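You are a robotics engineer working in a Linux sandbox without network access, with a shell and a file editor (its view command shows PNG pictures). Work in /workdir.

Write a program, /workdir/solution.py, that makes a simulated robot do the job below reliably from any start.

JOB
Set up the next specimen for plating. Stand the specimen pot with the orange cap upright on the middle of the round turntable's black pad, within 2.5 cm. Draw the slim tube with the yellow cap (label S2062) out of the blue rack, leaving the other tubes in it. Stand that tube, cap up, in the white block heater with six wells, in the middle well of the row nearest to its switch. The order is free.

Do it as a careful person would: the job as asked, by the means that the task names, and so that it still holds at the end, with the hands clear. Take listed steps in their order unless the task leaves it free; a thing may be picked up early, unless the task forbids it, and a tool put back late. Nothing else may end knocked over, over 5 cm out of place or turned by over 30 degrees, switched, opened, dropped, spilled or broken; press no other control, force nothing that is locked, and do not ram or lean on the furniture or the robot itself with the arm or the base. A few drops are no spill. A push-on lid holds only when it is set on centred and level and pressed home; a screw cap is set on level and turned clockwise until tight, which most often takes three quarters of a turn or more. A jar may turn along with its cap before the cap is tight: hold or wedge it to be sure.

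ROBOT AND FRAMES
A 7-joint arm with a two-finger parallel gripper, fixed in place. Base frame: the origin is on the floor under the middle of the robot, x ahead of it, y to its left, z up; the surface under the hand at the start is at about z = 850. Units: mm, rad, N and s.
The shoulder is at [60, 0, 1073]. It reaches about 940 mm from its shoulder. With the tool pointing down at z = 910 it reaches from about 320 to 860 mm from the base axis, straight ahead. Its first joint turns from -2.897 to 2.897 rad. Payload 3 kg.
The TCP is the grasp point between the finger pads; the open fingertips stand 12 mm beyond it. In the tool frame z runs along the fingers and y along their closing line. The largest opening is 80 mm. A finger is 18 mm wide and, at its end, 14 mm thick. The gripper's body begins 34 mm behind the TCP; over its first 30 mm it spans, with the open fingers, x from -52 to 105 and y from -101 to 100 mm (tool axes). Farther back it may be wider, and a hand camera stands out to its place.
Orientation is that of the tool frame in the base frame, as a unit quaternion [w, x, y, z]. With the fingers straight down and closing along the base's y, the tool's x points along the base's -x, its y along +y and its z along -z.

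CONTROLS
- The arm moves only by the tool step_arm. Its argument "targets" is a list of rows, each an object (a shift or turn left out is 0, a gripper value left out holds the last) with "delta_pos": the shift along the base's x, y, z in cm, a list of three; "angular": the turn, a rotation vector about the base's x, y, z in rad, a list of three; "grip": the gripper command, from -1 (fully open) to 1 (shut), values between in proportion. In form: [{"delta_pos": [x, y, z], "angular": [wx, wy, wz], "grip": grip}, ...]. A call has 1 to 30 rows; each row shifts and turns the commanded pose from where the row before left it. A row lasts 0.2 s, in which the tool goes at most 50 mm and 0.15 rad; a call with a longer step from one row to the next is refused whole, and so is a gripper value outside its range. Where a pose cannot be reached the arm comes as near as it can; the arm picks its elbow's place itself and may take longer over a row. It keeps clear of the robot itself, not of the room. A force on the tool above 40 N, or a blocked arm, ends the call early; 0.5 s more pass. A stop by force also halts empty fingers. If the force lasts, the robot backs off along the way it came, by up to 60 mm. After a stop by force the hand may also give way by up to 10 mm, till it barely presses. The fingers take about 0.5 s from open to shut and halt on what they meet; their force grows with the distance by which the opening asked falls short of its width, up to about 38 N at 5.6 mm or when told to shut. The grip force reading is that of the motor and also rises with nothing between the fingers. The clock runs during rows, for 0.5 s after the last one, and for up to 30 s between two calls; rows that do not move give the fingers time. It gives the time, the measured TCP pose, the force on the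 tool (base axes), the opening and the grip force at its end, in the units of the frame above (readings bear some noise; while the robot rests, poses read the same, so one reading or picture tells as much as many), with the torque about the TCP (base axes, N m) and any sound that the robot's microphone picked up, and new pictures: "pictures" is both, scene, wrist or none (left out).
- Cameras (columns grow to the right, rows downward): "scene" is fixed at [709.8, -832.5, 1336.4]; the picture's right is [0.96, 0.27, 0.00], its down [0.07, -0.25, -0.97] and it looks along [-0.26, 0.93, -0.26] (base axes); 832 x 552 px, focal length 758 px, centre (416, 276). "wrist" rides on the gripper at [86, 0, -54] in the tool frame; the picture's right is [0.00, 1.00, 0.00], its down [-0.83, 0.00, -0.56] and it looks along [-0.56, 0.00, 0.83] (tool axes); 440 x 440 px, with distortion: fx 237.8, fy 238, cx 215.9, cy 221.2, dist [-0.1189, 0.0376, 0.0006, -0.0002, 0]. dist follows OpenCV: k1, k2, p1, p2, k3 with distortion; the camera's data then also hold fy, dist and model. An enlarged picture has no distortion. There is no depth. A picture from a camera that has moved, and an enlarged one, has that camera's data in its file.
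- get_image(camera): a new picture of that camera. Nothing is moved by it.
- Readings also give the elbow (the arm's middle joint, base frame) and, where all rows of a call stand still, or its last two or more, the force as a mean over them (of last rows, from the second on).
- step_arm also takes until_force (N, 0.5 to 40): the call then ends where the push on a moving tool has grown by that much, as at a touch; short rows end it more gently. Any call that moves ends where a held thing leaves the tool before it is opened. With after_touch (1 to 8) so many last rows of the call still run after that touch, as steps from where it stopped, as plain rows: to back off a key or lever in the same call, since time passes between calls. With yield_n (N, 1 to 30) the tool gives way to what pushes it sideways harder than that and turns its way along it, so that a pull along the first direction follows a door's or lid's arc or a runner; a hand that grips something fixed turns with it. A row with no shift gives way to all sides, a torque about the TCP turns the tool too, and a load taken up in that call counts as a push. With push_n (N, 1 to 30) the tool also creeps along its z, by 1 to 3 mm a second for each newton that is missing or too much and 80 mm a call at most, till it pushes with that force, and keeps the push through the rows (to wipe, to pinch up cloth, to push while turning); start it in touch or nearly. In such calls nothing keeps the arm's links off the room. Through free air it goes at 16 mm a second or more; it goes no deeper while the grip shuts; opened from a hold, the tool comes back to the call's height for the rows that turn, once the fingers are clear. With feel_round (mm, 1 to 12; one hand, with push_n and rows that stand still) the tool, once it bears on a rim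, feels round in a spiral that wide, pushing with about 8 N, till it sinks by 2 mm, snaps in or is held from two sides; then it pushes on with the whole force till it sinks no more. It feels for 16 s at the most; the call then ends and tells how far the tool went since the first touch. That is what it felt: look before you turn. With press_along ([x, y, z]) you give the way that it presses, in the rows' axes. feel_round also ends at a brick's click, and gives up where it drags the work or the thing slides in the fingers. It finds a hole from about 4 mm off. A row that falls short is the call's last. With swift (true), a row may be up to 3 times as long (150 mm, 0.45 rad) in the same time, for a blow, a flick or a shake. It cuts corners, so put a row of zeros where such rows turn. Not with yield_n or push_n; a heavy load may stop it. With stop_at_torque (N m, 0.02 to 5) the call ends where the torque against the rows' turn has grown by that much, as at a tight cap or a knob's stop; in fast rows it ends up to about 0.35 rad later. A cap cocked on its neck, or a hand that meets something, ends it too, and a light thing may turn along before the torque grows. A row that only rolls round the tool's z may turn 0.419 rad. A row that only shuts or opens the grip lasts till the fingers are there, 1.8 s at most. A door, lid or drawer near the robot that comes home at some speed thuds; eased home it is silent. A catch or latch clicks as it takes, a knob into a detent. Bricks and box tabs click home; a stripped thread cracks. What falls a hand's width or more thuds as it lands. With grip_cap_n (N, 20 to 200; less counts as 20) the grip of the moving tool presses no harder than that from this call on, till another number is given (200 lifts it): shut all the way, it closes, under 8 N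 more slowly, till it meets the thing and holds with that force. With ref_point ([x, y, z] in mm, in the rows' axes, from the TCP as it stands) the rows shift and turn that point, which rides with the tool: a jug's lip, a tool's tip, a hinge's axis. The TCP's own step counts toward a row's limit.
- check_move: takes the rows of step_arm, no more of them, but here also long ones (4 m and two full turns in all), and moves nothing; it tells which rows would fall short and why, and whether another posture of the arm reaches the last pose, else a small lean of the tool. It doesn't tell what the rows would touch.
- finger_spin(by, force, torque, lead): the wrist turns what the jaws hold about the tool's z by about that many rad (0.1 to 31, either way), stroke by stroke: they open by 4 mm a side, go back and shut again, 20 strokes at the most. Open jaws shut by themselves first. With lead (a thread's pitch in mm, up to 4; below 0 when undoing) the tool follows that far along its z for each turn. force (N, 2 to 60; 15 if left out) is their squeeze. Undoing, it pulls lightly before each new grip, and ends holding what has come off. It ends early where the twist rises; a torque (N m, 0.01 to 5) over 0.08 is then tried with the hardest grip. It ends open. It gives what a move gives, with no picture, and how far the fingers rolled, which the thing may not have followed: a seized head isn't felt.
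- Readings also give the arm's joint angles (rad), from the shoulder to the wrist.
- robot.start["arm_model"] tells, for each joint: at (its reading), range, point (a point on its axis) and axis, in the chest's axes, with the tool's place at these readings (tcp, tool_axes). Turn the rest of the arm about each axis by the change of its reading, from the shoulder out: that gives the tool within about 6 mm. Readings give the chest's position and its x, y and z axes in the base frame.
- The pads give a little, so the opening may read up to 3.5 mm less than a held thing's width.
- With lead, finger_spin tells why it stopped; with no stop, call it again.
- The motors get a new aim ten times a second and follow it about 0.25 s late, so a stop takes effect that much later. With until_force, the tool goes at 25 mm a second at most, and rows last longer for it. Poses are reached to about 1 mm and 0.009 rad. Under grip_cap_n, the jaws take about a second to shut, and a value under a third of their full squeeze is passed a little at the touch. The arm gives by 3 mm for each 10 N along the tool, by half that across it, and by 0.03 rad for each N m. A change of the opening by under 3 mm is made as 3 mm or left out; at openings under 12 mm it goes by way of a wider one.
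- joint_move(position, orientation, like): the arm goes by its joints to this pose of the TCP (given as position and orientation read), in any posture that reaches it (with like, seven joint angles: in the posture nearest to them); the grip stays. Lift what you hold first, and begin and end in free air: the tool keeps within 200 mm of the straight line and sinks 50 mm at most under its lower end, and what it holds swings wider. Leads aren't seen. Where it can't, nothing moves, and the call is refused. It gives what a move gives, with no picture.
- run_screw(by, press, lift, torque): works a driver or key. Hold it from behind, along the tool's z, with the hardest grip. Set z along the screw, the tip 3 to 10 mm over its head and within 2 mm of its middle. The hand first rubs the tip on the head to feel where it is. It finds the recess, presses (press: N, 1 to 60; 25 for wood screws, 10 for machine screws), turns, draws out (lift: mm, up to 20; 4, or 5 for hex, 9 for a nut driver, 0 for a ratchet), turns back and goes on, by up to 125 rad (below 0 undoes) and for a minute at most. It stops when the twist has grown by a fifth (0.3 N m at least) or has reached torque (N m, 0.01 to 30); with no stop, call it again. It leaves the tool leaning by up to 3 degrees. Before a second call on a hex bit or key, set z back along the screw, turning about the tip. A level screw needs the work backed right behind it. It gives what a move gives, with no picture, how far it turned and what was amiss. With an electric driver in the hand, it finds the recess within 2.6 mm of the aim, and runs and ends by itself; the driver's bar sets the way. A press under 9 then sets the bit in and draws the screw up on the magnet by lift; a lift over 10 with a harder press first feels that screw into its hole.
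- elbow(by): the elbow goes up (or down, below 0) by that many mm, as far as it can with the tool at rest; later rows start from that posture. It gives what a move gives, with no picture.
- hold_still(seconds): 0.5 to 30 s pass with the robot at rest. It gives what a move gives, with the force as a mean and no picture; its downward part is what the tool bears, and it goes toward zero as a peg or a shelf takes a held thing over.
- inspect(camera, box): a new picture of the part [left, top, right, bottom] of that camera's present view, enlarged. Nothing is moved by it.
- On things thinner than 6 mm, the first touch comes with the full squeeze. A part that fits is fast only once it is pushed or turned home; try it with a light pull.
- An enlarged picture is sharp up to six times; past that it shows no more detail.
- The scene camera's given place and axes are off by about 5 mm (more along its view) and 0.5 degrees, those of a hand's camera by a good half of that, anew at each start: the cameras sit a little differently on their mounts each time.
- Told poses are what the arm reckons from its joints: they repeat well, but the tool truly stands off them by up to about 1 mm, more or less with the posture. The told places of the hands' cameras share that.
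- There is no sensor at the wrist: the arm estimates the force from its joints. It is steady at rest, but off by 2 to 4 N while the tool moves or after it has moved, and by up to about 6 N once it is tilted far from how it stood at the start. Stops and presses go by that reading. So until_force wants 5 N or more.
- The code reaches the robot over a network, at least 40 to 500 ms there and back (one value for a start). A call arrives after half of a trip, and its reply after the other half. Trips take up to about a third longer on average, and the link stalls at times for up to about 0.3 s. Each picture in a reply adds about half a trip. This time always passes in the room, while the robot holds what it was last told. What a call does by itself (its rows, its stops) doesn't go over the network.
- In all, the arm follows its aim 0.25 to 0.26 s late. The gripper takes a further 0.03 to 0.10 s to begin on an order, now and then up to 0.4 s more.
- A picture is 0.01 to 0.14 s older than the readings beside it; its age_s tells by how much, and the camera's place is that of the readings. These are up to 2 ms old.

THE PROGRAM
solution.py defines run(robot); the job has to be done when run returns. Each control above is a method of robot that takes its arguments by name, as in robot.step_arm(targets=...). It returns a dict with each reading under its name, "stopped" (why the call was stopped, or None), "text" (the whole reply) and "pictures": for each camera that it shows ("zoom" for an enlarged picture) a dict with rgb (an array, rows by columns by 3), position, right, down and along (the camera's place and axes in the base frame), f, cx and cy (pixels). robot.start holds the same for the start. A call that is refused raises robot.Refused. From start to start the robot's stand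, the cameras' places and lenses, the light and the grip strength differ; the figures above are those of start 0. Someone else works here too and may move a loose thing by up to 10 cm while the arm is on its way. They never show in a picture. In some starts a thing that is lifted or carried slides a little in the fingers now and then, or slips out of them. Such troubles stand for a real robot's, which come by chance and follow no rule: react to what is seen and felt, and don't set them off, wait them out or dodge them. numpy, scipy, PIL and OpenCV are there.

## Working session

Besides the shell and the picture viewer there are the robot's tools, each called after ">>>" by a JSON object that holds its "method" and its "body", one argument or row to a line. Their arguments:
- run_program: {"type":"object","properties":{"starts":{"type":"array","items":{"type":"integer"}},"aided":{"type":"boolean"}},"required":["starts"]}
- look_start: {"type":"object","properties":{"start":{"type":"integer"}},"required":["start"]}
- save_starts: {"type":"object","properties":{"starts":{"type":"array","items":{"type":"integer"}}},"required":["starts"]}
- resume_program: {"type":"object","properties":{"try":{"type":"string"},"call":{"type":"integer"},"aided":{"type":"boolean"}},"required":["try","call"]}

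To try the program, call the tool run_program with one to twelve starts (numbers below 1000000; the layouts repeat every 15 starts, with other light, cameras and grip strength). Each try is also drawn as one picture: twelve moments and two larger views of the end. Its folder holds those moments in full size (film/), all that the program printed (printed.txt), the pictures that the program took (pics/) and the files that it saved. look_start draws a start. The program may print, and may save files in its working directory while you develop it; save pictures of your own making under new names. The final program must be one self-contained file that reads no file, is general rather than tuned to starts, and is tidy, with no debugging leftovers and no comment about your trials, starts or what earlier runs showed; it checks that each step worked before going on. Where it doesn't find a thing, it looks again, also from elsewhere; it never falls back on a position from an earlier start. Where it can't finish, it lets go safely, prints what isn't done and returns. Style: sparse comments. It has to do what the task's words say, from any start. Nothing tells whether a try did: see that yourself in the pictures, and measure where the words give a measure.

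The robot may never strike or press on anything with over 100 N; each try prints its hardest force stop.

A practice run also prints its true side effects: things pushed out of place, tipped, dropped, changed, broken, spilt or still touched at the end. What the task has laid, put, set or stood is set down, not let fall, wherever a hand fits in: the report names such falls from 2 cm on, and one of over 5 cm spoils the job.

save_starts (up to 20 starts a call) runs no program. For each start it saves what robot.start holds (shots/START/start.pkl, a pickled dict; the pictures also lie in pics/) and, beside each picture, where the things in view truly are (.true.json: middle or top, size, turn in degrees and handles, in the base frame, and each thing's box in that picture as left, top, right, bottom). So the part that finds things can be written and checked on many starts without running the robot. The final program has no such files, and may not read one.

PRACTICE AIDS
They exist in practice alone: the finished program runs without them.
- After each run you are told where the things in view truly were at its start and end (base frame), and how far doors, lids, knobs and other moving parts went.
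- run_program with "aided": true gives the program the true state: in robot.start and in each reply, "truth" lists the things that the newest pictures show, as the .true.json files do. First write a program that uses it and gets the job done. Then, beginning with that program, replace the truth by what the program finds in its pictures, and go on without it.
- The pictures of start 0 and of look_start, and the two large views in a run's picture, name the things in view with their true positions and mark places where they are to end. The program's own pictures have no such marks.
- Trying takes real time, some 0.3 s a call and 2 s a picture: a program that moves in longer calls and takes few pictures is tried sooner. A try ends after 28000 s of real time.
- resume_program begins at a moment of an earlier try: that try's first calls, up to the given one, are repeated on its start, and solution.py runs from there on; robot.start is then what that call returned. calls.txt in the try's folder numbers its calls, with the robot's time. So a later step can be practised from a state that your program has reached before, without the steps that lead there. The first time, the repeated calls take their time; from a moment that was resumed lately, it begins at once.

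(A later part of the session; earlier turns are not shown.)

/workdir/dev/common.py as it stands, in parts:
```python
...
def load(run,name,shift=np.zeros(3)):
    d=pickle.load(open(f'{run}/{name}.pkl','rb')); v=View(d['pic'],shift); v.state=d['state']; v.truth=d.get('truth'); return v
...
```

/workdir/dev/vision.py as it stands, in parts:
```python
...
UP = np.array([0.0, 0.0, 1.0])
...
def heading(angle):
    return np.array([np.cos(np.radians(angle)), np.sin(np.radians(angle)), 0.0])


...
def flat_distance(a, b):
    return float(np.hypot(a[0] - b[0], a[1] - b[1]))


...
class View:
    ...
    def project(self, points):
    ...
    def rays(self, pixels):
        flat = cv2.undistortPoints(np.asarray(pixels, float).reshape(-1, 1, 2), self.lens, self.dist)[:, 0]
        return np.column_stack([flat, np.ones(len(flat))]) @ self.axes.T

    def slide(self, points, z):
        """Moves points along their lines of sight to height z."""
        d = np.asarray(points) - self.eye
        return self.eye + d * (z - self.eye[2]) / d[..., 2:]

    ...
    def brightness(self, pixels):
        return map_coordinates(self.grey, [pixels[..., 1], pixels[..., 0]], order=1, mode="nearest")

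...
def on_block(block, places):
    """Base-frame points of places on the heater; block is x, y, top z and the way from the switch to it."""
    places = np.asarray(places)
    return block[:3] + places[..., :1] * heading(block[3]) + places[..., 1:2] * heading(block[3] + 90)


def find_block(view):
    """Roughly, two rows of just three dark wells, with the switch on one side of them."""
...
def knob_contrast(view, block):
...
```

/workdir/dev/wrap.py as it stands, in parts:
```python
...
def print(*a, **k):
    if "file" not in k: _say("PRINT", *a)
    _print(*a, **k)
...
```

```bash
cd /workdir && ls runs/012_start204; grep -v "^    " runs/012_start204/log.txt | cut -c1-200 | head -130
```

```text
calls.txt
film
film.png
log.txt
pics
printed.txt
solution.py
v001.pkl
v002.pkl
v003.pkl
v004.pkl
v005.pkl
v006.pkl
v007.pkl
v008.pkl
v009.pkl
v010.pkl
v011.pkl
v012.pkl
v013.pkl
v014.pkl
v015.pkl
v016.pkl
v017.pkl
v018.pkl
v019.pkl
v020.pkl
v021.pkl
v022.pkl
v023.pkl
v024.pkl
v025.pkl
v026.pkl
v027.pkl
v028.pkl
v029.pkl
v030.pkl
v031.pkl
v032.pkl
v033.pkl
v034.pkl
v035.pkl
v036.pkl
v037.pkl
5.7 joint_move n=0  p=[408.2, 348.1, 1195.3] F=[-0.9, 2.8, 0.7] op=80.0/0.1 q=[1.0, -0.5, -0.2, 2.5, -0.2, 0.5, -3.0]   
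  view 1 tcp [ 408.1  348.1 1195.3] aim-tcp [ 0.   0.  -0.1]
  view 2 tcp [ 408.2  348.2 1195.3] aim-tcp [-0. -0. -0.]
9.2 joint_move n=0  p=[535.6, 127.5, 1195.4] F=[-0.5, 3.4, 0.5] op=80.0/0.0 q=[0.4, -0.5, -0.1, 2.5, -0.1, 0.5, -3.1]   
  view 3 tcp [ 535.3  127.3 1195. ] aim-tcp [ 0.1  0.1 -0. ]
13.3 joint_move n=0  p=[187.1, 476.0, 1194.7] F=[-1.7, 4.7, 2.0] op=80.0/0.0 q=[1.5, -0.5, -0.1, 2.5, -0.1, 0.5, -3.0]   
  view 4 tcp [ 186.8  476.1 1194.7] aim-tcp [ 0.3 -0.2  0.1]
16.2 joint_move n=0  p=[301.9, 242.0, 1194.9] F=[-0.3, 6.1, 2.2] op=80.0/0.0 q=[1.0, -1.1, -0.1, 2.8, -0.2, 0.8, -3.0]   
  view 5 tcp [ 301.5  241.8 1195. ] aim-tcp [0.2 0.1 0. ]
20.0 joint_move n=0  p=[288.4, 614.1, 1155.0] F=[-0.6, 2.7, 1.5] op=80.0/0.0 q=[1.0, 0.0, 0.2, 2.1, -0.0, 0.4, -3.1]   
  view 6 tcp [ 288.   614.1 1155.2] aim-tcp [ 0.3 -0.1 -0.1]
22.0 joint_move n=0  p=[296.3, 659.5, 1155.0] F=[0.2, 2.4, 1.3] op=80.0/0.1 q=[1.0, 0.2, 0.2, 1.9, -0.1, 0.5, -3.1]   
  view 7 tcp [ 296.   659.5 1154.8] aim-tcp [0.3 0.1 0.1]
  view 8 tcp [ 296.1  659.2 1154.9] aim-tcp [ 0.1  0.2 -0. ]
26.0 joint_move n=0  p=[397.2, 59.5, 1194.8] F=[0.2, 3.6, 0.2] op=80.0/0.0 q=[0.4, -1.1, -0.2, 2.8, -0.2, 0.8, -3.0]   
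  view 9 tcp [ 397.    59.5 1194.9] aim-tcp [ 0.1 -0.   0.1]
29.9 joint_move n=0  p=[119.4, 337.3, 1195.7] F=[2.0, 3.4, 2.6] op=80.0/0.1 q=[1.5, -1.1, -0.1, 2.8, -0.1, 0.8, -3.0]   
  view 10 tcp [ 119.2  336.9 1195.5] aim-tcp [ 0.1  0.1 -0.2]
34.3 joint_move n=0  p=[585.8, 369.3, 1195.0] F=[-0.6, 1.7, 0.9] op=80.0/0.1 q=[0.8, -0.1, -0.2, 2.0, -0.0, 0.5, -3.1]   
  view 11 tcp [ 585.7  369.5 1195.1] aim-tcp [ 0.2 -0.4 -0. ]
39.3 joint_move n=0  p=[716.5, 583.5, 1154.9] F=[-2.2, 2.7, 0.6] op=80.0/0.0 q=[0.7, 0.9, 0.1, 0.7, -0.1, 0.9, -3.1]   
  view 12 tcp [ 716.4  583.5 1155. ] aim-tcp [-0.  -0.3 -0. ]
  view 13 tcp [ 716.4  583.5 1154.9] aim-tcp [-0.  -0.1  0. ]
  view 14 tcp [ 716.4  583.5 1154.9] aim-tcp [-0. -0.  0.]
check_move every row is in reach
43.6 joint_move n=0  p=[413.7, 598.5, 1155.5] F=[-1.3, 2.8, 1.9] op=80.0/0.0 q=[1.0, 0.1, 0.1, 1.9, -0.0, 0.5, -3.1]   
  view 15 tcp [ 413.5  598.6 1155.4] aim-tcp [ 0.   0.  -0.1]
  view 16 tcp [ 413.4  598.6 1155.4] aim-tcp [ 0.1 -0.  -0.1]
45.7 step_arm n=2 grip 0.30 p=[413.6, 598.6, 1155.6] F=[-1.3, 2.9, 1.8] op=28.1/0.0 q=[1.0, 0.1, 0.1, 1.9, -0.0, 0.5, -3.1]   
48.1 step_arm n=9  p=[433.4, 629.6, 1061.5] F=[0.5, 3.7, 1.2] op=28.1/0.1 q=[1.3, 0.5, -0.2, 1.6, -0.6, 0.9, -1.7]   
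  view 17 tcp [ 433.2  629.5 1061.5] aim-tcp [0.2 0.1 0.2]
49.5 step_arm n=3  p=[435.1, 630.9, 1012.5] F=[0.2, 3.7, 2.3] op=28.1/0.1 q=[1.3, 0.5, -0.2, 1.6, -0.6, 0.8, -1.6]   
  view 18 tcp [ 434.8  630.7 1012.2] aim-tcp [ 0.1 -0.2 -0.1]
50.7 step_arm n=2  p=[435.3, 629.7, 975.5] F=[0.0, 3.2, 1.3] op=28.1/0.0 q=[1.3, 0.6, -0.2, 1.6, -0.7, 0.8, -1.6]   
  view 19 tcp [434.7 629.7 975.3] aim-tcp [0.2 0.1 0.3]
51.7 step_arm n=1  p=[436.1, 630.1, 975.2] F=[-0.5, 4.0, 1.1] op=28.1/0.0 q=[1.3, 0.6, -0.2, 1.6, -0.7, 0.8, -1.6]   
53.5 step_arm n=6  p=[436.3, 630.6, 952.4] F=[-0.8, 3.1, 2.2] op=28.1/0.1 q=[1.3, 0.6, -0.2, 1.6, -0.6, 0.8, -1.5]   
  view 20 tcp [435.8 630.2 952.8] aim-tcp [-0.2 -0.2 -0.3]
54.9 step_arm n=2 grip 1.00 p=[436.2, 630.5, 952.4] F=[-0.9, 3.0, 2.2] op=17.7/39.0 q=[1.3, 0.6, -0.2, 1.6, -0.6, 0.8, -1.5]   
56.7 step_arm n=6  p=[436.1, 630.3, 1071.4] F=[0.5, 2.1, -1.8] op=17.7/38.9 q=[1.3, 0.5, -0.2, 1.5, -0.6, 0.9, -1.7]   
59.5 step_arm n=10  p=[734.1, 593.3, 1070.9] F=[-1.6, 2.7, 1.7] op=17.7/39.4 q=[0.6, 1.0, 0.2, 0.7, -0.2, 0.8, -3.1]   
  view 21 tcp [ 733.9  593.8 1070.6] aim-tcp [-0.2 -0.   0.2]
60.9 step_arm n=2  p=[733.6, 594.2, 1047.3] F=[-1.3, 3.2, 2.2] op=17.7/39.1 q=[0.6, 1.0, 0.2, 0.8, -0.2, 0.7, -3.1]   
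  view 22 tcp [ 733.3  594.5 1047.3] aim-tcp [ 0.1 -0.3 -0.1]
62.0 step_arm n=1  p=[736.2, 595.6, 1047.0] F=[-1.3, 2.9, 1.8] op=17.7/38.8 q=[0.6, 1.1, 0.2, 0.7, -0.2, 0.8, -3.1]   
  view 23 tcp [ 736.   595.4 1047. ] aim-tcp [ 0.  -0.1  0.1]
63.1 step_arm n=1  p=[736.2, 595.6, 1047.1] F=[-1.2, 2.9, 1.7] op=17.7/39.1 q=[0.6, 1.1, 0.2, 0.7, -0.2, 0.8, -3.1]   
65.5 step_arm n=9  p=[736.4, 595.1, 1034.7] F=[-0.1, 2.1, 1.4] op=17.7/38.9 q=[0.6, 1.1, 0.2, 0.7, -0.2, 0.7, -3.1]   
67.8 step_arm n=8  p=[736.7, 595.2, 1004.1] F=[-0.9, 4.5, 1.2] op=17.7/38.8 q=[0.6, 1.1, 0.2, 0.8, -0.2, 0.7, -3.1]   
70.2 step_arm n=9  p=[736.3, 595.0, 998.5] F=[-0.4, 3.1, 2.2] op=17.7/38.7 q=[0.6, 1.1, 0.2, 0.8, -0.2, 0.6, -3.1] STOP stopped in row 9: the force on the tool changed by as much as was asked; the com
71.2 step_arm n=2 grip 0.41 p=[736.3, 595.0, 998.4] F=[-0.5, 3.2, 1.5] op=23.7/0.1 q=[0.6, 1.1, 0.2, 0.8, -0.2, 0.6, -3.1]   
72.0 step_arm n=1  p=[736.2, 594.9, 997.4] F=[-0.8, 2.9, 1.9] op=23.7/0.0 q=[0.6, 1.1, 0.2, 0.8, -0.2, 0.6, -3.1]   
73.2 step_arm n=2 grip 0.15 p=[736.2, 594.9, 997.4] F=[-0.8, 2.9, 1.9] op=33.6/0.0 q=[0.6, 1.1, 0.2, 0.8, -0.2, 0.6, -3.1]   
74.2 step_arm n=2  p=[736.4, 595.1, 1005.1] F=[-1.8, 2.4, -0.1] op=33.6/0.0 q=[0.6, 1.1, 0.2, 0.8, -0.2, 0.7, -3.1]   
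  view 24 tcp [ 736.   595.1 1005.6] aim-tcp [ 0.1 -0.  -0. ]
75.6 step_arm n=3  p=[736.4, 594.8, 1054.8] F=[-1.9, 2.1, -1.8] op=33.6/0.1 q=[0.6, 1.1, 0.2, 0.7, -0.2, 0.8, -3.1]   
  view 25 tcp [ 735.9  595.1 1054.8] aim-tcp [ 0.1 -0.   0.3]
76.6 step_arm n=1  p=[736.8, 594.7, 1070.0] F=[-2.9, 3.2, -0.4] op=33.6/0.0 q=[0.6, 1.1, 0.2, 0.6, -0.2, 0.8, -3.1]   
77.8 step_arm n=2 grip -1.00 p=[736.7, 594.8, 1070.4] F=[-2.7, 3.1, 0.0] op=80.0/0.0 q=[0.6, 1.1, 0.2, 0.6, -0.2, 0.8, -3.1]   
80.5 joint_move n=0  p=[724.1, 270.5, 1155.2] F=[1.8, 2.7, 0.4] op=80.0/0.1 q=[0.2, 0.2, 0.2, 1.8, -0.1, 0.5, -3.1]   
  view 26 tcp [ 724.   270.6 1155.2] aim-tcp [ 0.2  0.  -0.1]
  view 27 tcp [ 724.   270.6 1155.2] aim-tcp [ 0.1  0.  -0. ]
83.2 joint_move n=0  p=[483.6, 221.0, 1155.0] F=[-1.5, 4.9, 0.8] op=80.0/0.0 q=[0.6, -0.5, -0.1, 2.6, -0.2, 0.4, -3.0]   
  view 28 tcp [ 483.6  220.9 1155. ] aim-tcp [0.2 0.1 0. ]
88.3 joint_move n=0  p=[517.9, 238.1, 1149.9] F=[-0.1, 2.7, 1.0] op=80.0/0.1 q=[0.4, -0.1, 0.1, 2.0, 0.0, 1.3, -0.0]   
89.5 step_arm n=2 grip -0.60 p=[517.9, 238.0, 1149.9] F=[-0.1, 2.6, 1.1] op=63.9/0.0 q=[0.4, -0.1, 0.1, 2.0, 0.0, 1.3, -0.0]   
90.7 step_arm n=3  p=[517.5, 238.2, 1051.7] F=[0.2, 2.3, 0.9] op=63.9/0.0 q=[0.4, -0.1, 0.1, 2.2, 0.0, 1.0, -0.0]   
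  view 29 tcp [ 517.2  238.3 1051.6] aim-tcp [ 0.3 -0.2 -0. ]
  view 30 tcp [ 517.1  238.3 1051.6] aim-tcp [ 0.2 -0.1 -0. ]
92.4 step_arm n=3  p=[520.1, 235.2, 992.1] F=[0.6, 2.4, 2.2] op=63.9/0.0 q=[0.4, 0.0, 0.1, 2.3, -0.0, 0.9, 0.0]   
  view 31 tcp [519.5 235.4 991.6] aim-tcp [ 0.1  0.3 -0. ]
93.9 step_arm n=3  p=[520.0, 236.4, 941.4] F=[0.3, 2.7, -0.6] op=63.9/0.1 q=[0.4, 0.1, 0.1, 2.3, -0.0, 0.7, 0.0]   
  view 32 tcp [519.5 236.6 941.1] aim-tcp [-0.1 -0.   0.1]
95.0 step_arm n=1  p=[519.3, 236.2, 941.7] F=[0.8, 2.8, -0.8] op=63.9/0.0 q=[0.4, 0.1, 0.1, 2.3, -0.0, 0.7, 0.0]   
97.6 step_arm n=10  p=[519.8, 236.7, 893.9] F=[0.1, 2.8, 0.4] op=63.9/0.1 q=[0.4, 0.2, 0.1, 2.3, -0.0, 0.6, 0.0]   
  view 33 tcp [519.3 236.8 893.5] aim-tcp [-0.2 -0.1 -0.2]
99.1 step_arm n=2 grip 1.00 p=[519.7, 236.7, 893.7] F=[0.0, 2.6, 0.3] op=33.1/38.8 q=[0.4, 0.2, 0.1, 2.3, -0.0, 0.6, 0.0]   
100.7 step_arm n=5  p=[518.9, 236.8, 984.8] F=[0.3, 4.6, -0.4] op=33.1/38.8 q=[0.4, 0.0, 0.1, 2.3, -0.0, 0.8, 0.0]   
103.3 step_arm n=9  p=[761.6, 283.3, 984.2] F=[-0.1, 1.7, -1.6] op=33.1/38.9 q=[0.4, 0.8, -0.0, 1.1, 0.0, 1.2, -0.0]   
  view 34 tcp [761.3 283.4 985. ] aim-tcp [ 0.2  0.2 -0. ]
104.3 step_arm n=1  p=[764.6, 281.7, 984.7] F=[0.0, 2.6, -1.1] op=33.1/39.0 q=[0.4, 0.8, -0.0, 1.1, 0.0, 1.2, -0.0]   
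105.5 step_arm n=3  p=[764.8, 281.8, 955.0] F=[1.4, 2.5, 0.7] op=33.1/38.9 q=[0.4, 0.8, -0.0, 1.2, 0.0, 1.2, -0.0]   
  view 35 tcp [764.3 282.  954.9] aim-tcp [-0.3  0.1  0. ]
106.6 step_arm n=1  p=[763.4, 282.7, 955.3] F=[1.9, 1.9, -0.3] op=33.1/39.1 q=[0.4, 0.8, -0.0, 1.2, 0.0, 1.2, -0.0]   
107.4 step_arm n=1  p=[763.7, 282.4, 945.6] F=[0.3, 2.7, -0.6] op=33.1/38.9 q=[0.4, 0.8, -0.0, 1.2, 0.0, 1.2, -0.0]   
110.9 step_arm n=14  p=[763.7, 282.4, 925.8] F=[0.5, 3.6, 0.9] op=33.1/38.3 q=[0.4, 0.8, -0.0, 1.2, 0.0, 1.1, -0.0] STOP stopped in row 14: the force on the tool changed by as much as was asked; the c
111.9 step_arm n=2 grip 0.02 p=[763.7, 282.4, 925.7] F=[0.6, 3.5, 0.5] op=39.1/0.1 q=[0.4, 0.8, -0.0, 1.2, 0.0, 1.1, -0.0]   
112.7 step_arm n=1  p=[763.7, 282.4, 923.6] F=[0.2, 3.1, 0.5] op=39.1/0.0 q=[0.4, 0.8, -0.0, 1.2, 0.0, 1.1, -0.0]   
113.9 step_arm n=2 grip -0.45 p=[763.7, 282.4, 923.7] F=[0.3, 3.1, 0.5] op=58.2/0.0 q=[0.4, 0.8, -0.0, 1.2, 0.0, 1.1, -0.0]   
114.9 step_arm n=2  p=[763.6, 282.1, 932.1] F=[0.2, 2.5, -2.0] op=58.2/0.1 q=[0.4, 0.8, -0.0, 1.2, 0.0, 1.1, -0.0]   
  view 36 tcp [763.2 282.2 932.3] aim-tcp [ 0.2  0.1 -0.1]
116.6 step_arm n=4  p=[763.6, 282.1, 1001.9] F=[0.6, 2.4, -1.5] op=58.2/0.1 q=[0.4, 0.8, -0.0, 1.1, 0.0, 1.3, -0.0]   
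  view 37 tcp [ 763.   282.2 1001.6] aim-tcp [0.2 0.  0.2]
118.0 step_arm n=3  p=[763.5, 282.4, 1068.8] F=[0.1, 1.5, 1.5] op=58.2/0.0 q=[0.4, 0.8, -0.0, 0.9, 0.0, 1.4, -0.0]   
119.2 step_arm n=2 grip -1.00 p=[763.5, 282.5, 1069.6] F=[0.0, 1.4, 2.1] op=80.0/0.0 q=[0.4, 0.8, -0.0, 0.9, 0.0, 1.4, -0.0]   
PRINT Done.
```

```bash
cd /workdir && grep -n "find_block\|fit_block\|view " runs/012_start204/log.txt | cut -c1-200 | head -40; cat dev/common.py dev/mont.py; ls runs/012_start204/pics | head -50; cat runs/012_start204/printed.txt
```

```text
2:  view 1 tcp [ 408.1  348.1 1195.3] aim-tcp [ 0.   0.  -0.1]
3:    camera_shift [<view 1>,80.0] -> [1. 2. 1.3]
4:  view 2 tcp [ 408.2  348.2 1195.3] aim-tcp [-0. -0. -0.]
5:    caps [<view 2>,orange,20.7,13.0,921.5,0.0,0.6] -> [[517.5 238.6 921.5]]
6:    find_block [<view 2>] -> None
7:    fit_pad [<view 2>,[760.9 283.4 882. ],0.7] -> [759.4 284.8 882. ]
8:    find_pad [<view 2>] -> [759.4 284.8 882. ]
9:    caps [<view 2>,yellow,9.0,14.0,955.0,0.0,0.6] -> [[432.8 631.1 955. ]]
11:  view 3 tcp [ 535.3  127.3 1195. ] aim-tcp [ 0.1  0.1 -0. ]
12:    find_block [<view 3>] -> None
14:  view 4 tcp [ 186.8  476.1 1194.7] aim-tcp [ 0.3 -0.2  0.1]
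15:    find_block [<view 4>] -> None
17:  view 5 tcp [ 301.5  241.8 1195. ] aim-tcp [0.2 0.1 0. ]
18:    find_block [<view 5>] -> [301.8 649.2 942. 183. ]
20:  view 6 tcp [ 288.   614.1 1155.2] aim-tcp [ 0.3 -0.1 -0.1]
21:    find_block [<view 6>] -> [309.4 695.3 942. 312. ]
23:  view 7 tcp [ 296.   659.5 1154.8] aim-tcp [0.3 0.1 0.1]
24:    find_block [<view 7>] -> [333.5 721.5 942. 132. ]
25:  view 8 tcp [ 296.1  659.2 1154.9] aim-tcp [ 0.1  0.2 -0. ]
26:    fit_block [<view 8>,[333.5 721.5 942. 132. ]] -> None
28:  view 9 tcp [ 397.    59.5 1194.9] aim-tcp [ 0.1 -0.   0.1]
29:    find_block [<view 9>] -> None
31:  view 10 tcp [ 119.2  336.9 1195.5] aim-tcp [ 0.1  0.1 -0.2]
32:    find_block [<view 10>] -> None
34:  view 11 tcp [ 585.7  369.5 1195.1] aim-tcp [ 0.2 -0.4 -0. ]
35:    find_block [<view 11>] -> [744.6 607.9 942. 45. ]
37:  view 12 tcp [ 716.4  583.5 1155. ] aim-tcp [-0.  -0.3 -0. ]
38:    find_block [<view 12>] -> [746.3 607.6 942. 45. ]
39:  view 13 tcp [ 716.4  583.5 1154.9] aim-tcp [-0.  -0.1  0. ]
40:    fit_block [<view 13>,[746.3 607.6 942. 45. ]] -> [746.1 606.4 940.5 45.1]
41:  view 14 tcp [ 716.4  583.5 1154.9] aim-tcp [-0. -0.  0.]
42:    caps [<view 14>,yellow,9.0,14.0,999.5,0.0,0.6] -> []
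45:  view 15 tcp [ 413.5  598.6 1155.4] aim-tcp [ 0.   0.  -0.1]
46:    caps [<view 15>,yellow,9.0,14.0,955.0,0.0,0.6] -> [[432.7 629.8 955. ]]
47:  view 16 tcp [ 413.4  598.6 1155.4] aim-tcp [ 0.1 -0.  -0.1]
48:    caps [<view 16>,red,9.0,14.0,955.0,0.0,0.5] -> [[407.6 654.8 955. ],[407.6 603.7 955. ]]
49:    caps [<view 16>,green,9.0,14.0,955.0,0.0,0.5] -> [[433.3 578.4 955. ],[485.5 577.3 955. ]]
50:    caps [<view 16>,orange,9.0,14.0,955.0,0.0,0.5] -> []
54:  view 17 tcp [ 433.2  629.5 1061.5] aim-tcp [0.2 0.1 0.2]
55:    caps [<view 17>,yellow,9.0,14.0,955.0,0.0,0.6] -> [[434.1 630.2 955. ]]
import sys,pickle,glob,os,time; sys.path.insert(0,'/workdir/dev')
import vision as V
from vision import *
np.set_printoptions(suppress=True, precision=2, linewidth=170)
t=np.radians(34.25)
MOUNT=(np.column_stack([[0,1,0],[-np.cos(t),0,-np.sin(t)],[-np.sin(t),0,np.cos(t)]]),np.array([86.3,0,-54.7]))
def load(run,name,shift=np.zeros(3)):
    d=pickle.load(open(f'{run}/{name}.pkl','rb')); v=View(d['pic'],shift); v.state=d['state']; v.truth=d.get('truth'); return v
def exact(run):
    tr=pickle.load(open(f'{run}/s0.pkl','rb'))['truth']
    pot=np.array([t for t in tr if t['name']=='specimen pot'][0]['centre'])[:2]
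    k=np.round((pot-[413.7,130.8])/35.355)*35.355
    return dict(pot=np.r_[k+[413.7,130.8],921.5],pad=np.r_[k+[657.7,176.8],882],tube=np.r_[k+[328.8,524.0],955],well=np.r_[k+[629.3,487.9],942])
import sys,pickle
from PIL import Image
def mont(files,out,cols=3,size=None):
    ims=[]
    for f in files:
        im=Image.fromarray(pickle.load(open(f,'rb'))['pic']['rgb']) if f.endswith('.pkl') else Image.open(f).convert('RGB')
        if size: im=im.resize((size,int(size*im.height/im.width)),Image.LANCZOS)
        ims.append(im)
    w=max(i.width for i in ims);h=max(i.height for i in ims)
    M=Image.new('RGB',(w*cols,h*((len(ims)+cols-1)//cols)))
    for k,i in enumerate(ims): M.paste(i,(w*(k%cols),h*(k//cols)))
    M.save(out)
if __name__=='__main__':
    mont(sys.argv[4:],sys.argv[1],int(sys.argv[2]),int(sys.argv[3]) or None)
000_scene.json
000_scene.png
000_wrist.json
000_wrist.png
003_zoom.json
003_zoom.png
004_wrist.json
004_wrist.png
006_wrist.json
006_wrist.png
009_wrist.json
009_wrist.png
011_wrist.json
011_wrist.png
014_wrist.json
014_wrist.png
016_wrist.json
016_wrist.png
017_zoom.json
017_zoom.png
020_wrist.json
020_wrist.png
022_wrist.json
022_wrist.png
025_wrist.json
025_wrist.png
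027_wrist.json
027_wrist.png
029_zoom.json
029_zoom.png
030_zoom.json
030_zoom.png
033_wrist.json
033_wrist.png
034_zoom.json
034_zoom.png
038_zoom.json
038_zoom.png
040_zoom.json
040_zoom.png
043_zoom.json
043_zoom.png
046_zoom.json
046_zoom.png
051_zoom.json
051_zoom.png
053_zoom.json
053_zoom.png
056_zoom.json
056_zoom.png
Done.
```

```bash
cd /workdir && python3 dev/mont.py v/a.png 3 440 runs/012_start204/v002.pkl runs/012_start204/v005.pkl runs/012_start204/v006.pkl runs/012_start204/v007.pkl runs/012_start204/v011.pkl runs/012_start204/v012.pkl
```

```text
(no output)
```

View /workdir/v/a.png

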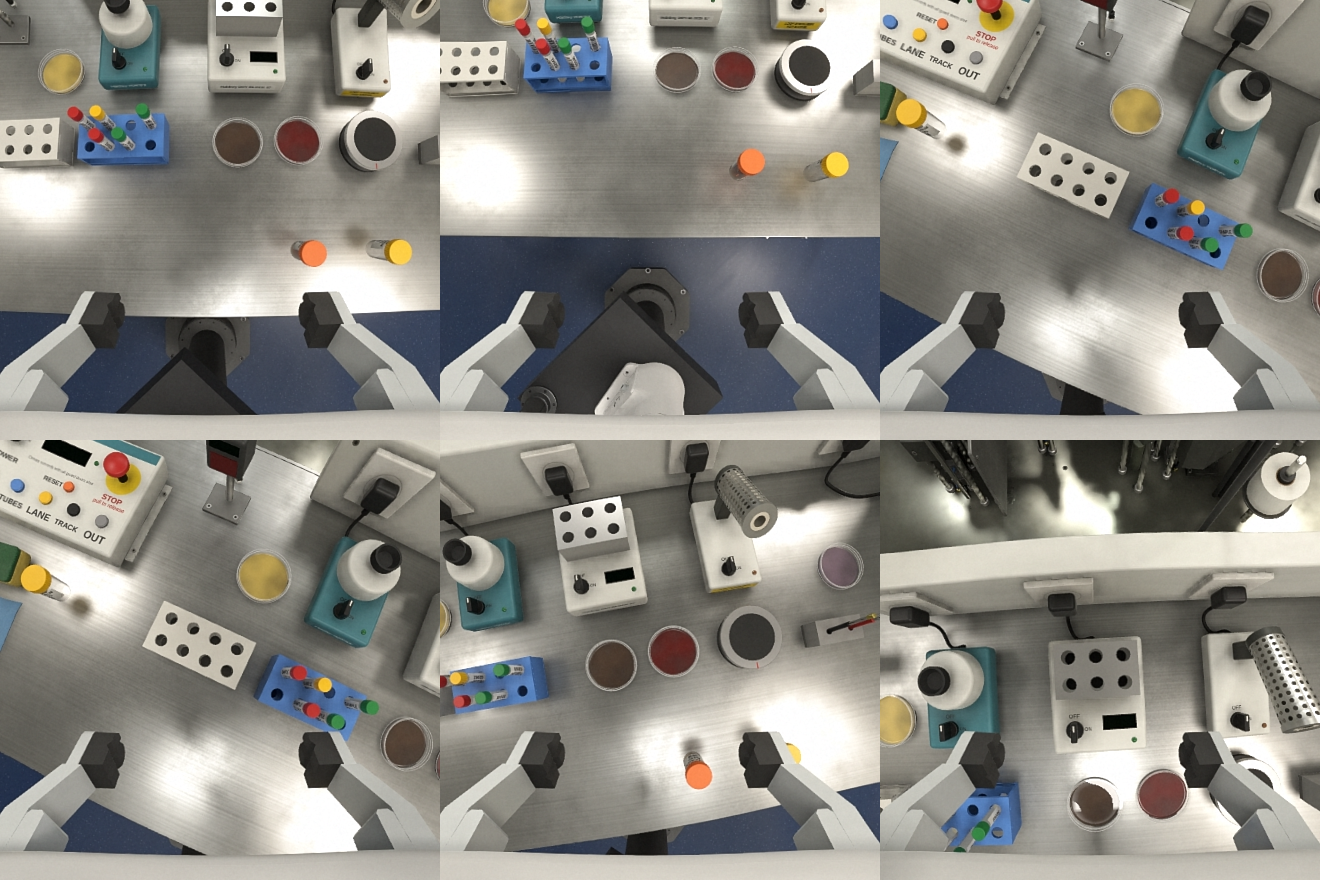

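```bash
cd /workdir && cat > dev/t9.py <<'EOF'
from common import *
import re
from multiprocessing import Pool
def one(a):
    run,n,shift,block=a
    v=load(run,f'v{n:03d}',shift)
    r=find_block(v)
    if r is None: return None
    ok=flat_distance(r,block)<25
    out=[]
    # brightness on a grid of the front panel
    disp=on_block(r,np.array([[a,b] for a in (-88,-84,-80) for b in (-35,-25,-15)]))+(-37)*UP
    pan=on_block(r,np.array([[a,b] for a in (-106,-62) for b in (-35,-20,-5,10)]))+(-37)*UP
    d=np.median(v.brightness(v.project(disp))); p=np.percentile(v.brightness(v.project(pan)),25)
    return run,n,ok,r,knob_contrast(v,r),(p-d)/(p+10)
jobs=[]
for run in sorted(glob.glob('/workdir/runs/012_*')+glob.glob('/workdir/runs/008_*')):
    L=open(run+'/log.txt').read()
    sh=np.array(re.search(r'camera_shift.*-> \[(.*)\]',L).group(1).split(),float)
    b=np.array(re.findall(r'fit_block.*-> \[(.*)\]',L)[-1].split(),float)
    for f in sorted(glob.glob(run+'/v0*.pkl')):
        n=int(f[-7:-4]); pic=pickle.load(open(f,'rb'))['pic']
        if 'dist' in pic and pic['position'][2]>1200: jobs.append((run,n,sh,b))
print(len(jobs))
with Pool(4) as p:
    for r in p.map(one,jobs):
        if r: print(r[0][-12:],r[1],r[2],r[3],'%.2f %.2f'%r[4:])
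EOF
cd dev && nproc && time python3 t9.py 2>&1 | tail -90
python3 - <<'EOF'
import sys; sys.path.insert(0,'/workdir/dev')
from common import *
v=load('/workdir/runs/012_start204','v012',np.array([1,2,1.3])); b=np.array([746.1,606.4,940.5,45.1])
for z in (-37,):
  for px in ([222,275],[257,275],[222,290],[257,290],[195,290]):
    p=v.slide(v.eye+v.rays([px])[0],b[2]+z); print(px,(p-b[:3])@heading(b[3]),(p-b[:3])@heading(b[3]+90))
EOF
```

```text
2
008_start106 4 True [708.96 637.99 942.    42.  ] 0.67 0.91
008_start106 5 True [710.89 641.52 942.    45.  ] 0.62 0.88
008_start106 20 True [709.34 638.24 942.    45.  ] 0.68 0.91
008_start106 21 False [733.65 616.08 942.    39.  ] 0.68 0.13
008_start106 22 False [733.31 616.14 942.    39.  ] 0.69 0.11
008_start107 7 False [414.9  570.42 942.   222.  ] 0.41 -0.55
008_start107 8 True [747.24 605.89 942.    48.  ] 0.74 0.93
008_start107 9 True [749.   607.43 942.    48.  ] 0.66 0.89
008_start107 12 True [747.44 609.56 942.    45.  ] 0.75 0.91
008_start107 23 False [804.06 564.66 942.    57.  ] 0.92 -0.04
008_start107 24 False [804.57 564.97 942.    57.  ] 0.92 -0.07
008_start108 2 False [236.96 617.66 942.   315.  ] 0.38 -0.08
008_start108 4 False [262.42 649.72 942.   132.  ] 0.42 -0.25
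008_start108 5 False [244.88 633.78 942.   318.  ] 0.58 0.23
008_start108 7 True [675.05 535.38 942.    45.  ] 0.64 0.86
008_start108 8 True [675.94 536.87 942.    48.  ] 0.62 0.87
008_start108 11 True [675.87 540.96 942.    45.  ] 0.74 0.92
008_start108 22 False [731.24 494.14 942.    60.  ] 0.92 -0.17
008_start108 23 False [731.06 493.96 942.    57.  ] 0.92 -0.15
008_start108 24 False [721.93 482.63 942.    36.  ] 0.83 -0.12
008_start109 2 True [680.97 612.47 942.    45.  ] 0.59 0.90
008_start109 3 True [678.18 609.49 942.    48.  ] 0.63 0.90
008_start109 17 False [702.3  583.39 942.    39.  ] 0.68 0.53
008_start109 18 False [702.4  583.29 942.    42.  ] 0.40 0.52
008_start110 2 False [177.26 618.27 942.   318.  ] 0.53 -0.68
008_start110 3 False [194.69 651.64 942.   132.  ] 0.60 -0.24
008_start110 5 True [608.26 535.08 942.    45.  ] 0.65 0.91
008_start110 6 True [606.27 535.66 942.    48.  ] 0.61 0.88
008_start111 2 True [710.8  501.35 942.    45.  ] 0.66 0.88
008_start111 3 True [713.4  500.17 942.    48.  ] 0.64 0.88
008_start111 6 True [712.25 503.61 942.    42.  ] 0.77 0.90
008_start111 18 False [766.02 458.22 942.    57.  ] 0.92 -0.11
008_start111 19 False [767.2 459.2 942.   57. ] 0.92 -0.11
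008_start111 20 True [711.98 500.87 942.    45.  ] 0.73 0.92
012_start101 3 True [679.04 609.54 942.    45.  ] 0.62 0.91
012_start101 4 True [677.7  607.95 942.    48.  ] 0.60 0.91
012_start101 7 True [676.85 611.35 942.    45.  ] 0.76 0.92
012_start101 18 False [701.91 580.98 942.    39.  ] 0.66 0.07
012_start101 19 False [702.29 581.46 942.    39.  ] 0.63 0.21
012_start200 2 True [604.22 538.59 942.    45.  ] 0.66 0.86
012_start200 3 True [606.2  536.95 942.    48.  ] 0.61 0.88
012_start201 2 True [716.85 499.5  942.    48.  ] 0.75 0.91
012_start201 3 True [713.61 500.95 942.    48.  ] 0.62 0.78
012_start201 6 True [715.87 500.19 942.    45.  ] 0.67 0.89
012_start201 7 True [716.29 501.6  942.    42.  ] 0.77 0.91
012_start201 20 True [716.1  500.04 942.    42.  ] 0.70 0.81
012_start202 2 False [207.68 588.2  942.   315.  ] 0.48 -0.24
012_start202 3 False [229.57 616.97 942.   132.  ] 0.59 -0.41
012_start202 5 True [643.33 502.97 942.    45.  ] 0.64 0.92
012_start202 6 True [640.2  502.29 942.    48.  ] 0.64 0.81
012_start202 9 True [641.11 505.72 942.    45.  ] 0.76 0.92
012_start202 20 False [696.24 459.32 942.    57.  ] 0.92 -0.09
012_start202 21 False [696.48 459.56 942.    57.  ] 0.92 -0.08
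012_start203 3 True [718.73 643.43 942.    42.  ] 0.60 0.89
012_start203 4 True [714.81 644.12 942.    48.  ] 0.60 0.89
012_start203 7 True [715.18 646.31 942.    42.  ] 0.74 0.90
012_start203 18 False [739.74 618.03 942.    39.  ] 0.56 0.39
012_start203 19 False [739.84 618.13 942.    39.  ] 0.54 0.41
012_start204 5 False [301.84 649.22 942.   183.  ] 0.38 -0.43
012_start204 6 False [309.45 695.39 942.   312.  ] 0.52 0.01
012_start204 7 False [333.5  721.59 942.   132.  ] 0.62 -0.27
012_start204 11 True [744.59 607.92 942.    45.  ] 0.68 0.92
012_start204 12 True [746.35 607.7  942.    45.  ] 0.66 0.90
012_start204 15 True [742.25 608.47 942.    45.  ] 0.78 0.92
012_start205 2 False [699.69 513.91 942.    36.  ] 0.56 0.46
012_start205 3 True [677.32 537.3  942.    45.  ] 0.66 0.80
012_start205 6 True [674.98 538.24 942.    45.  ] 0.69 0.92
012_start205 7 True [674.28 539.91 942.    45.  ] 0.77 0.93
012_start206 3 True [680.99 608.29 942.    45.  ] 0.65 0.92
012_start206 4 True [677.31 607.69 942.    45.  ] 0.60 0.88
012_start206 7 True [676.97 607.82 942.    45.  ] 0.75 0.92
012_start206 19 False [701.29 580.47 942.    39.  ] 0.73 -0.00
012_start206 20 False [701.43 578.91 942.    39.  ] 0.69 -0.12
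012_start207 2 True [605.71 538.49 942.    45.  ] 0.64 0.92
012_start207 3 True [605.48 538.58 942.    48.  ] 0.66 0.92
012_start207 17 False [660.1  496.78 942.    60.  ] 0.92 -0.09
012_start208 2 True [717.55 499.86 942.    45.  ] 0.74 0.92
012_start208 3 True [712.55 501.23 942.    48.  ] 0.61 0.85
012_start208 6 True [713.46 498.16 942.    45.  ] 0.67 0.87
012_start208 7 True [712.44 502.11 942.    45.  ] 0.76 0.92
012_start209 2 False [666.23 475.57 942.    39.  ] 0.58 0.35
012_start209 3 True [645.03 499.23 942.    45.  ] 0.64 0.83
012_start209 6 True [645.   499.87 942.    45.  ] 0.66 0.90
012_start209 7 True [645.17 503.16 942.    45.  ] 0.76 0.92
012_start209 19 False [698.   457.38 942.    57.  ] 0.92 -0.11
012_start210 2 True [639.62 501.21 942.    45.  ] 0.68 0.92
012_start210 3 True [639.26 502.31 942.    48.  ] 0.64 0.91
012_start210 6 True [636.64 504.05 942.    45.  ] 0.76 0.92
012_start210 18 False [695.16 459.18 942.    57.  ] 0.92 -0.09
012_start210 19 False [693.57 459.79 942.    57.  ] 0.92 -0.15
[222, 275] -66.12730093682171 -4.711737451150924
[257, 275] -69.35329870535682 -55.73836099318487
[222, 290] -88.07237183047617 -3.4638501520402576
[257, 290] -91.38290871192207 -54.57676254955745
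[195, 290] -85.86731218408458 35.83238324755242
real	1m55.333s
user	3m43.458s
sys	0m3.708s
```

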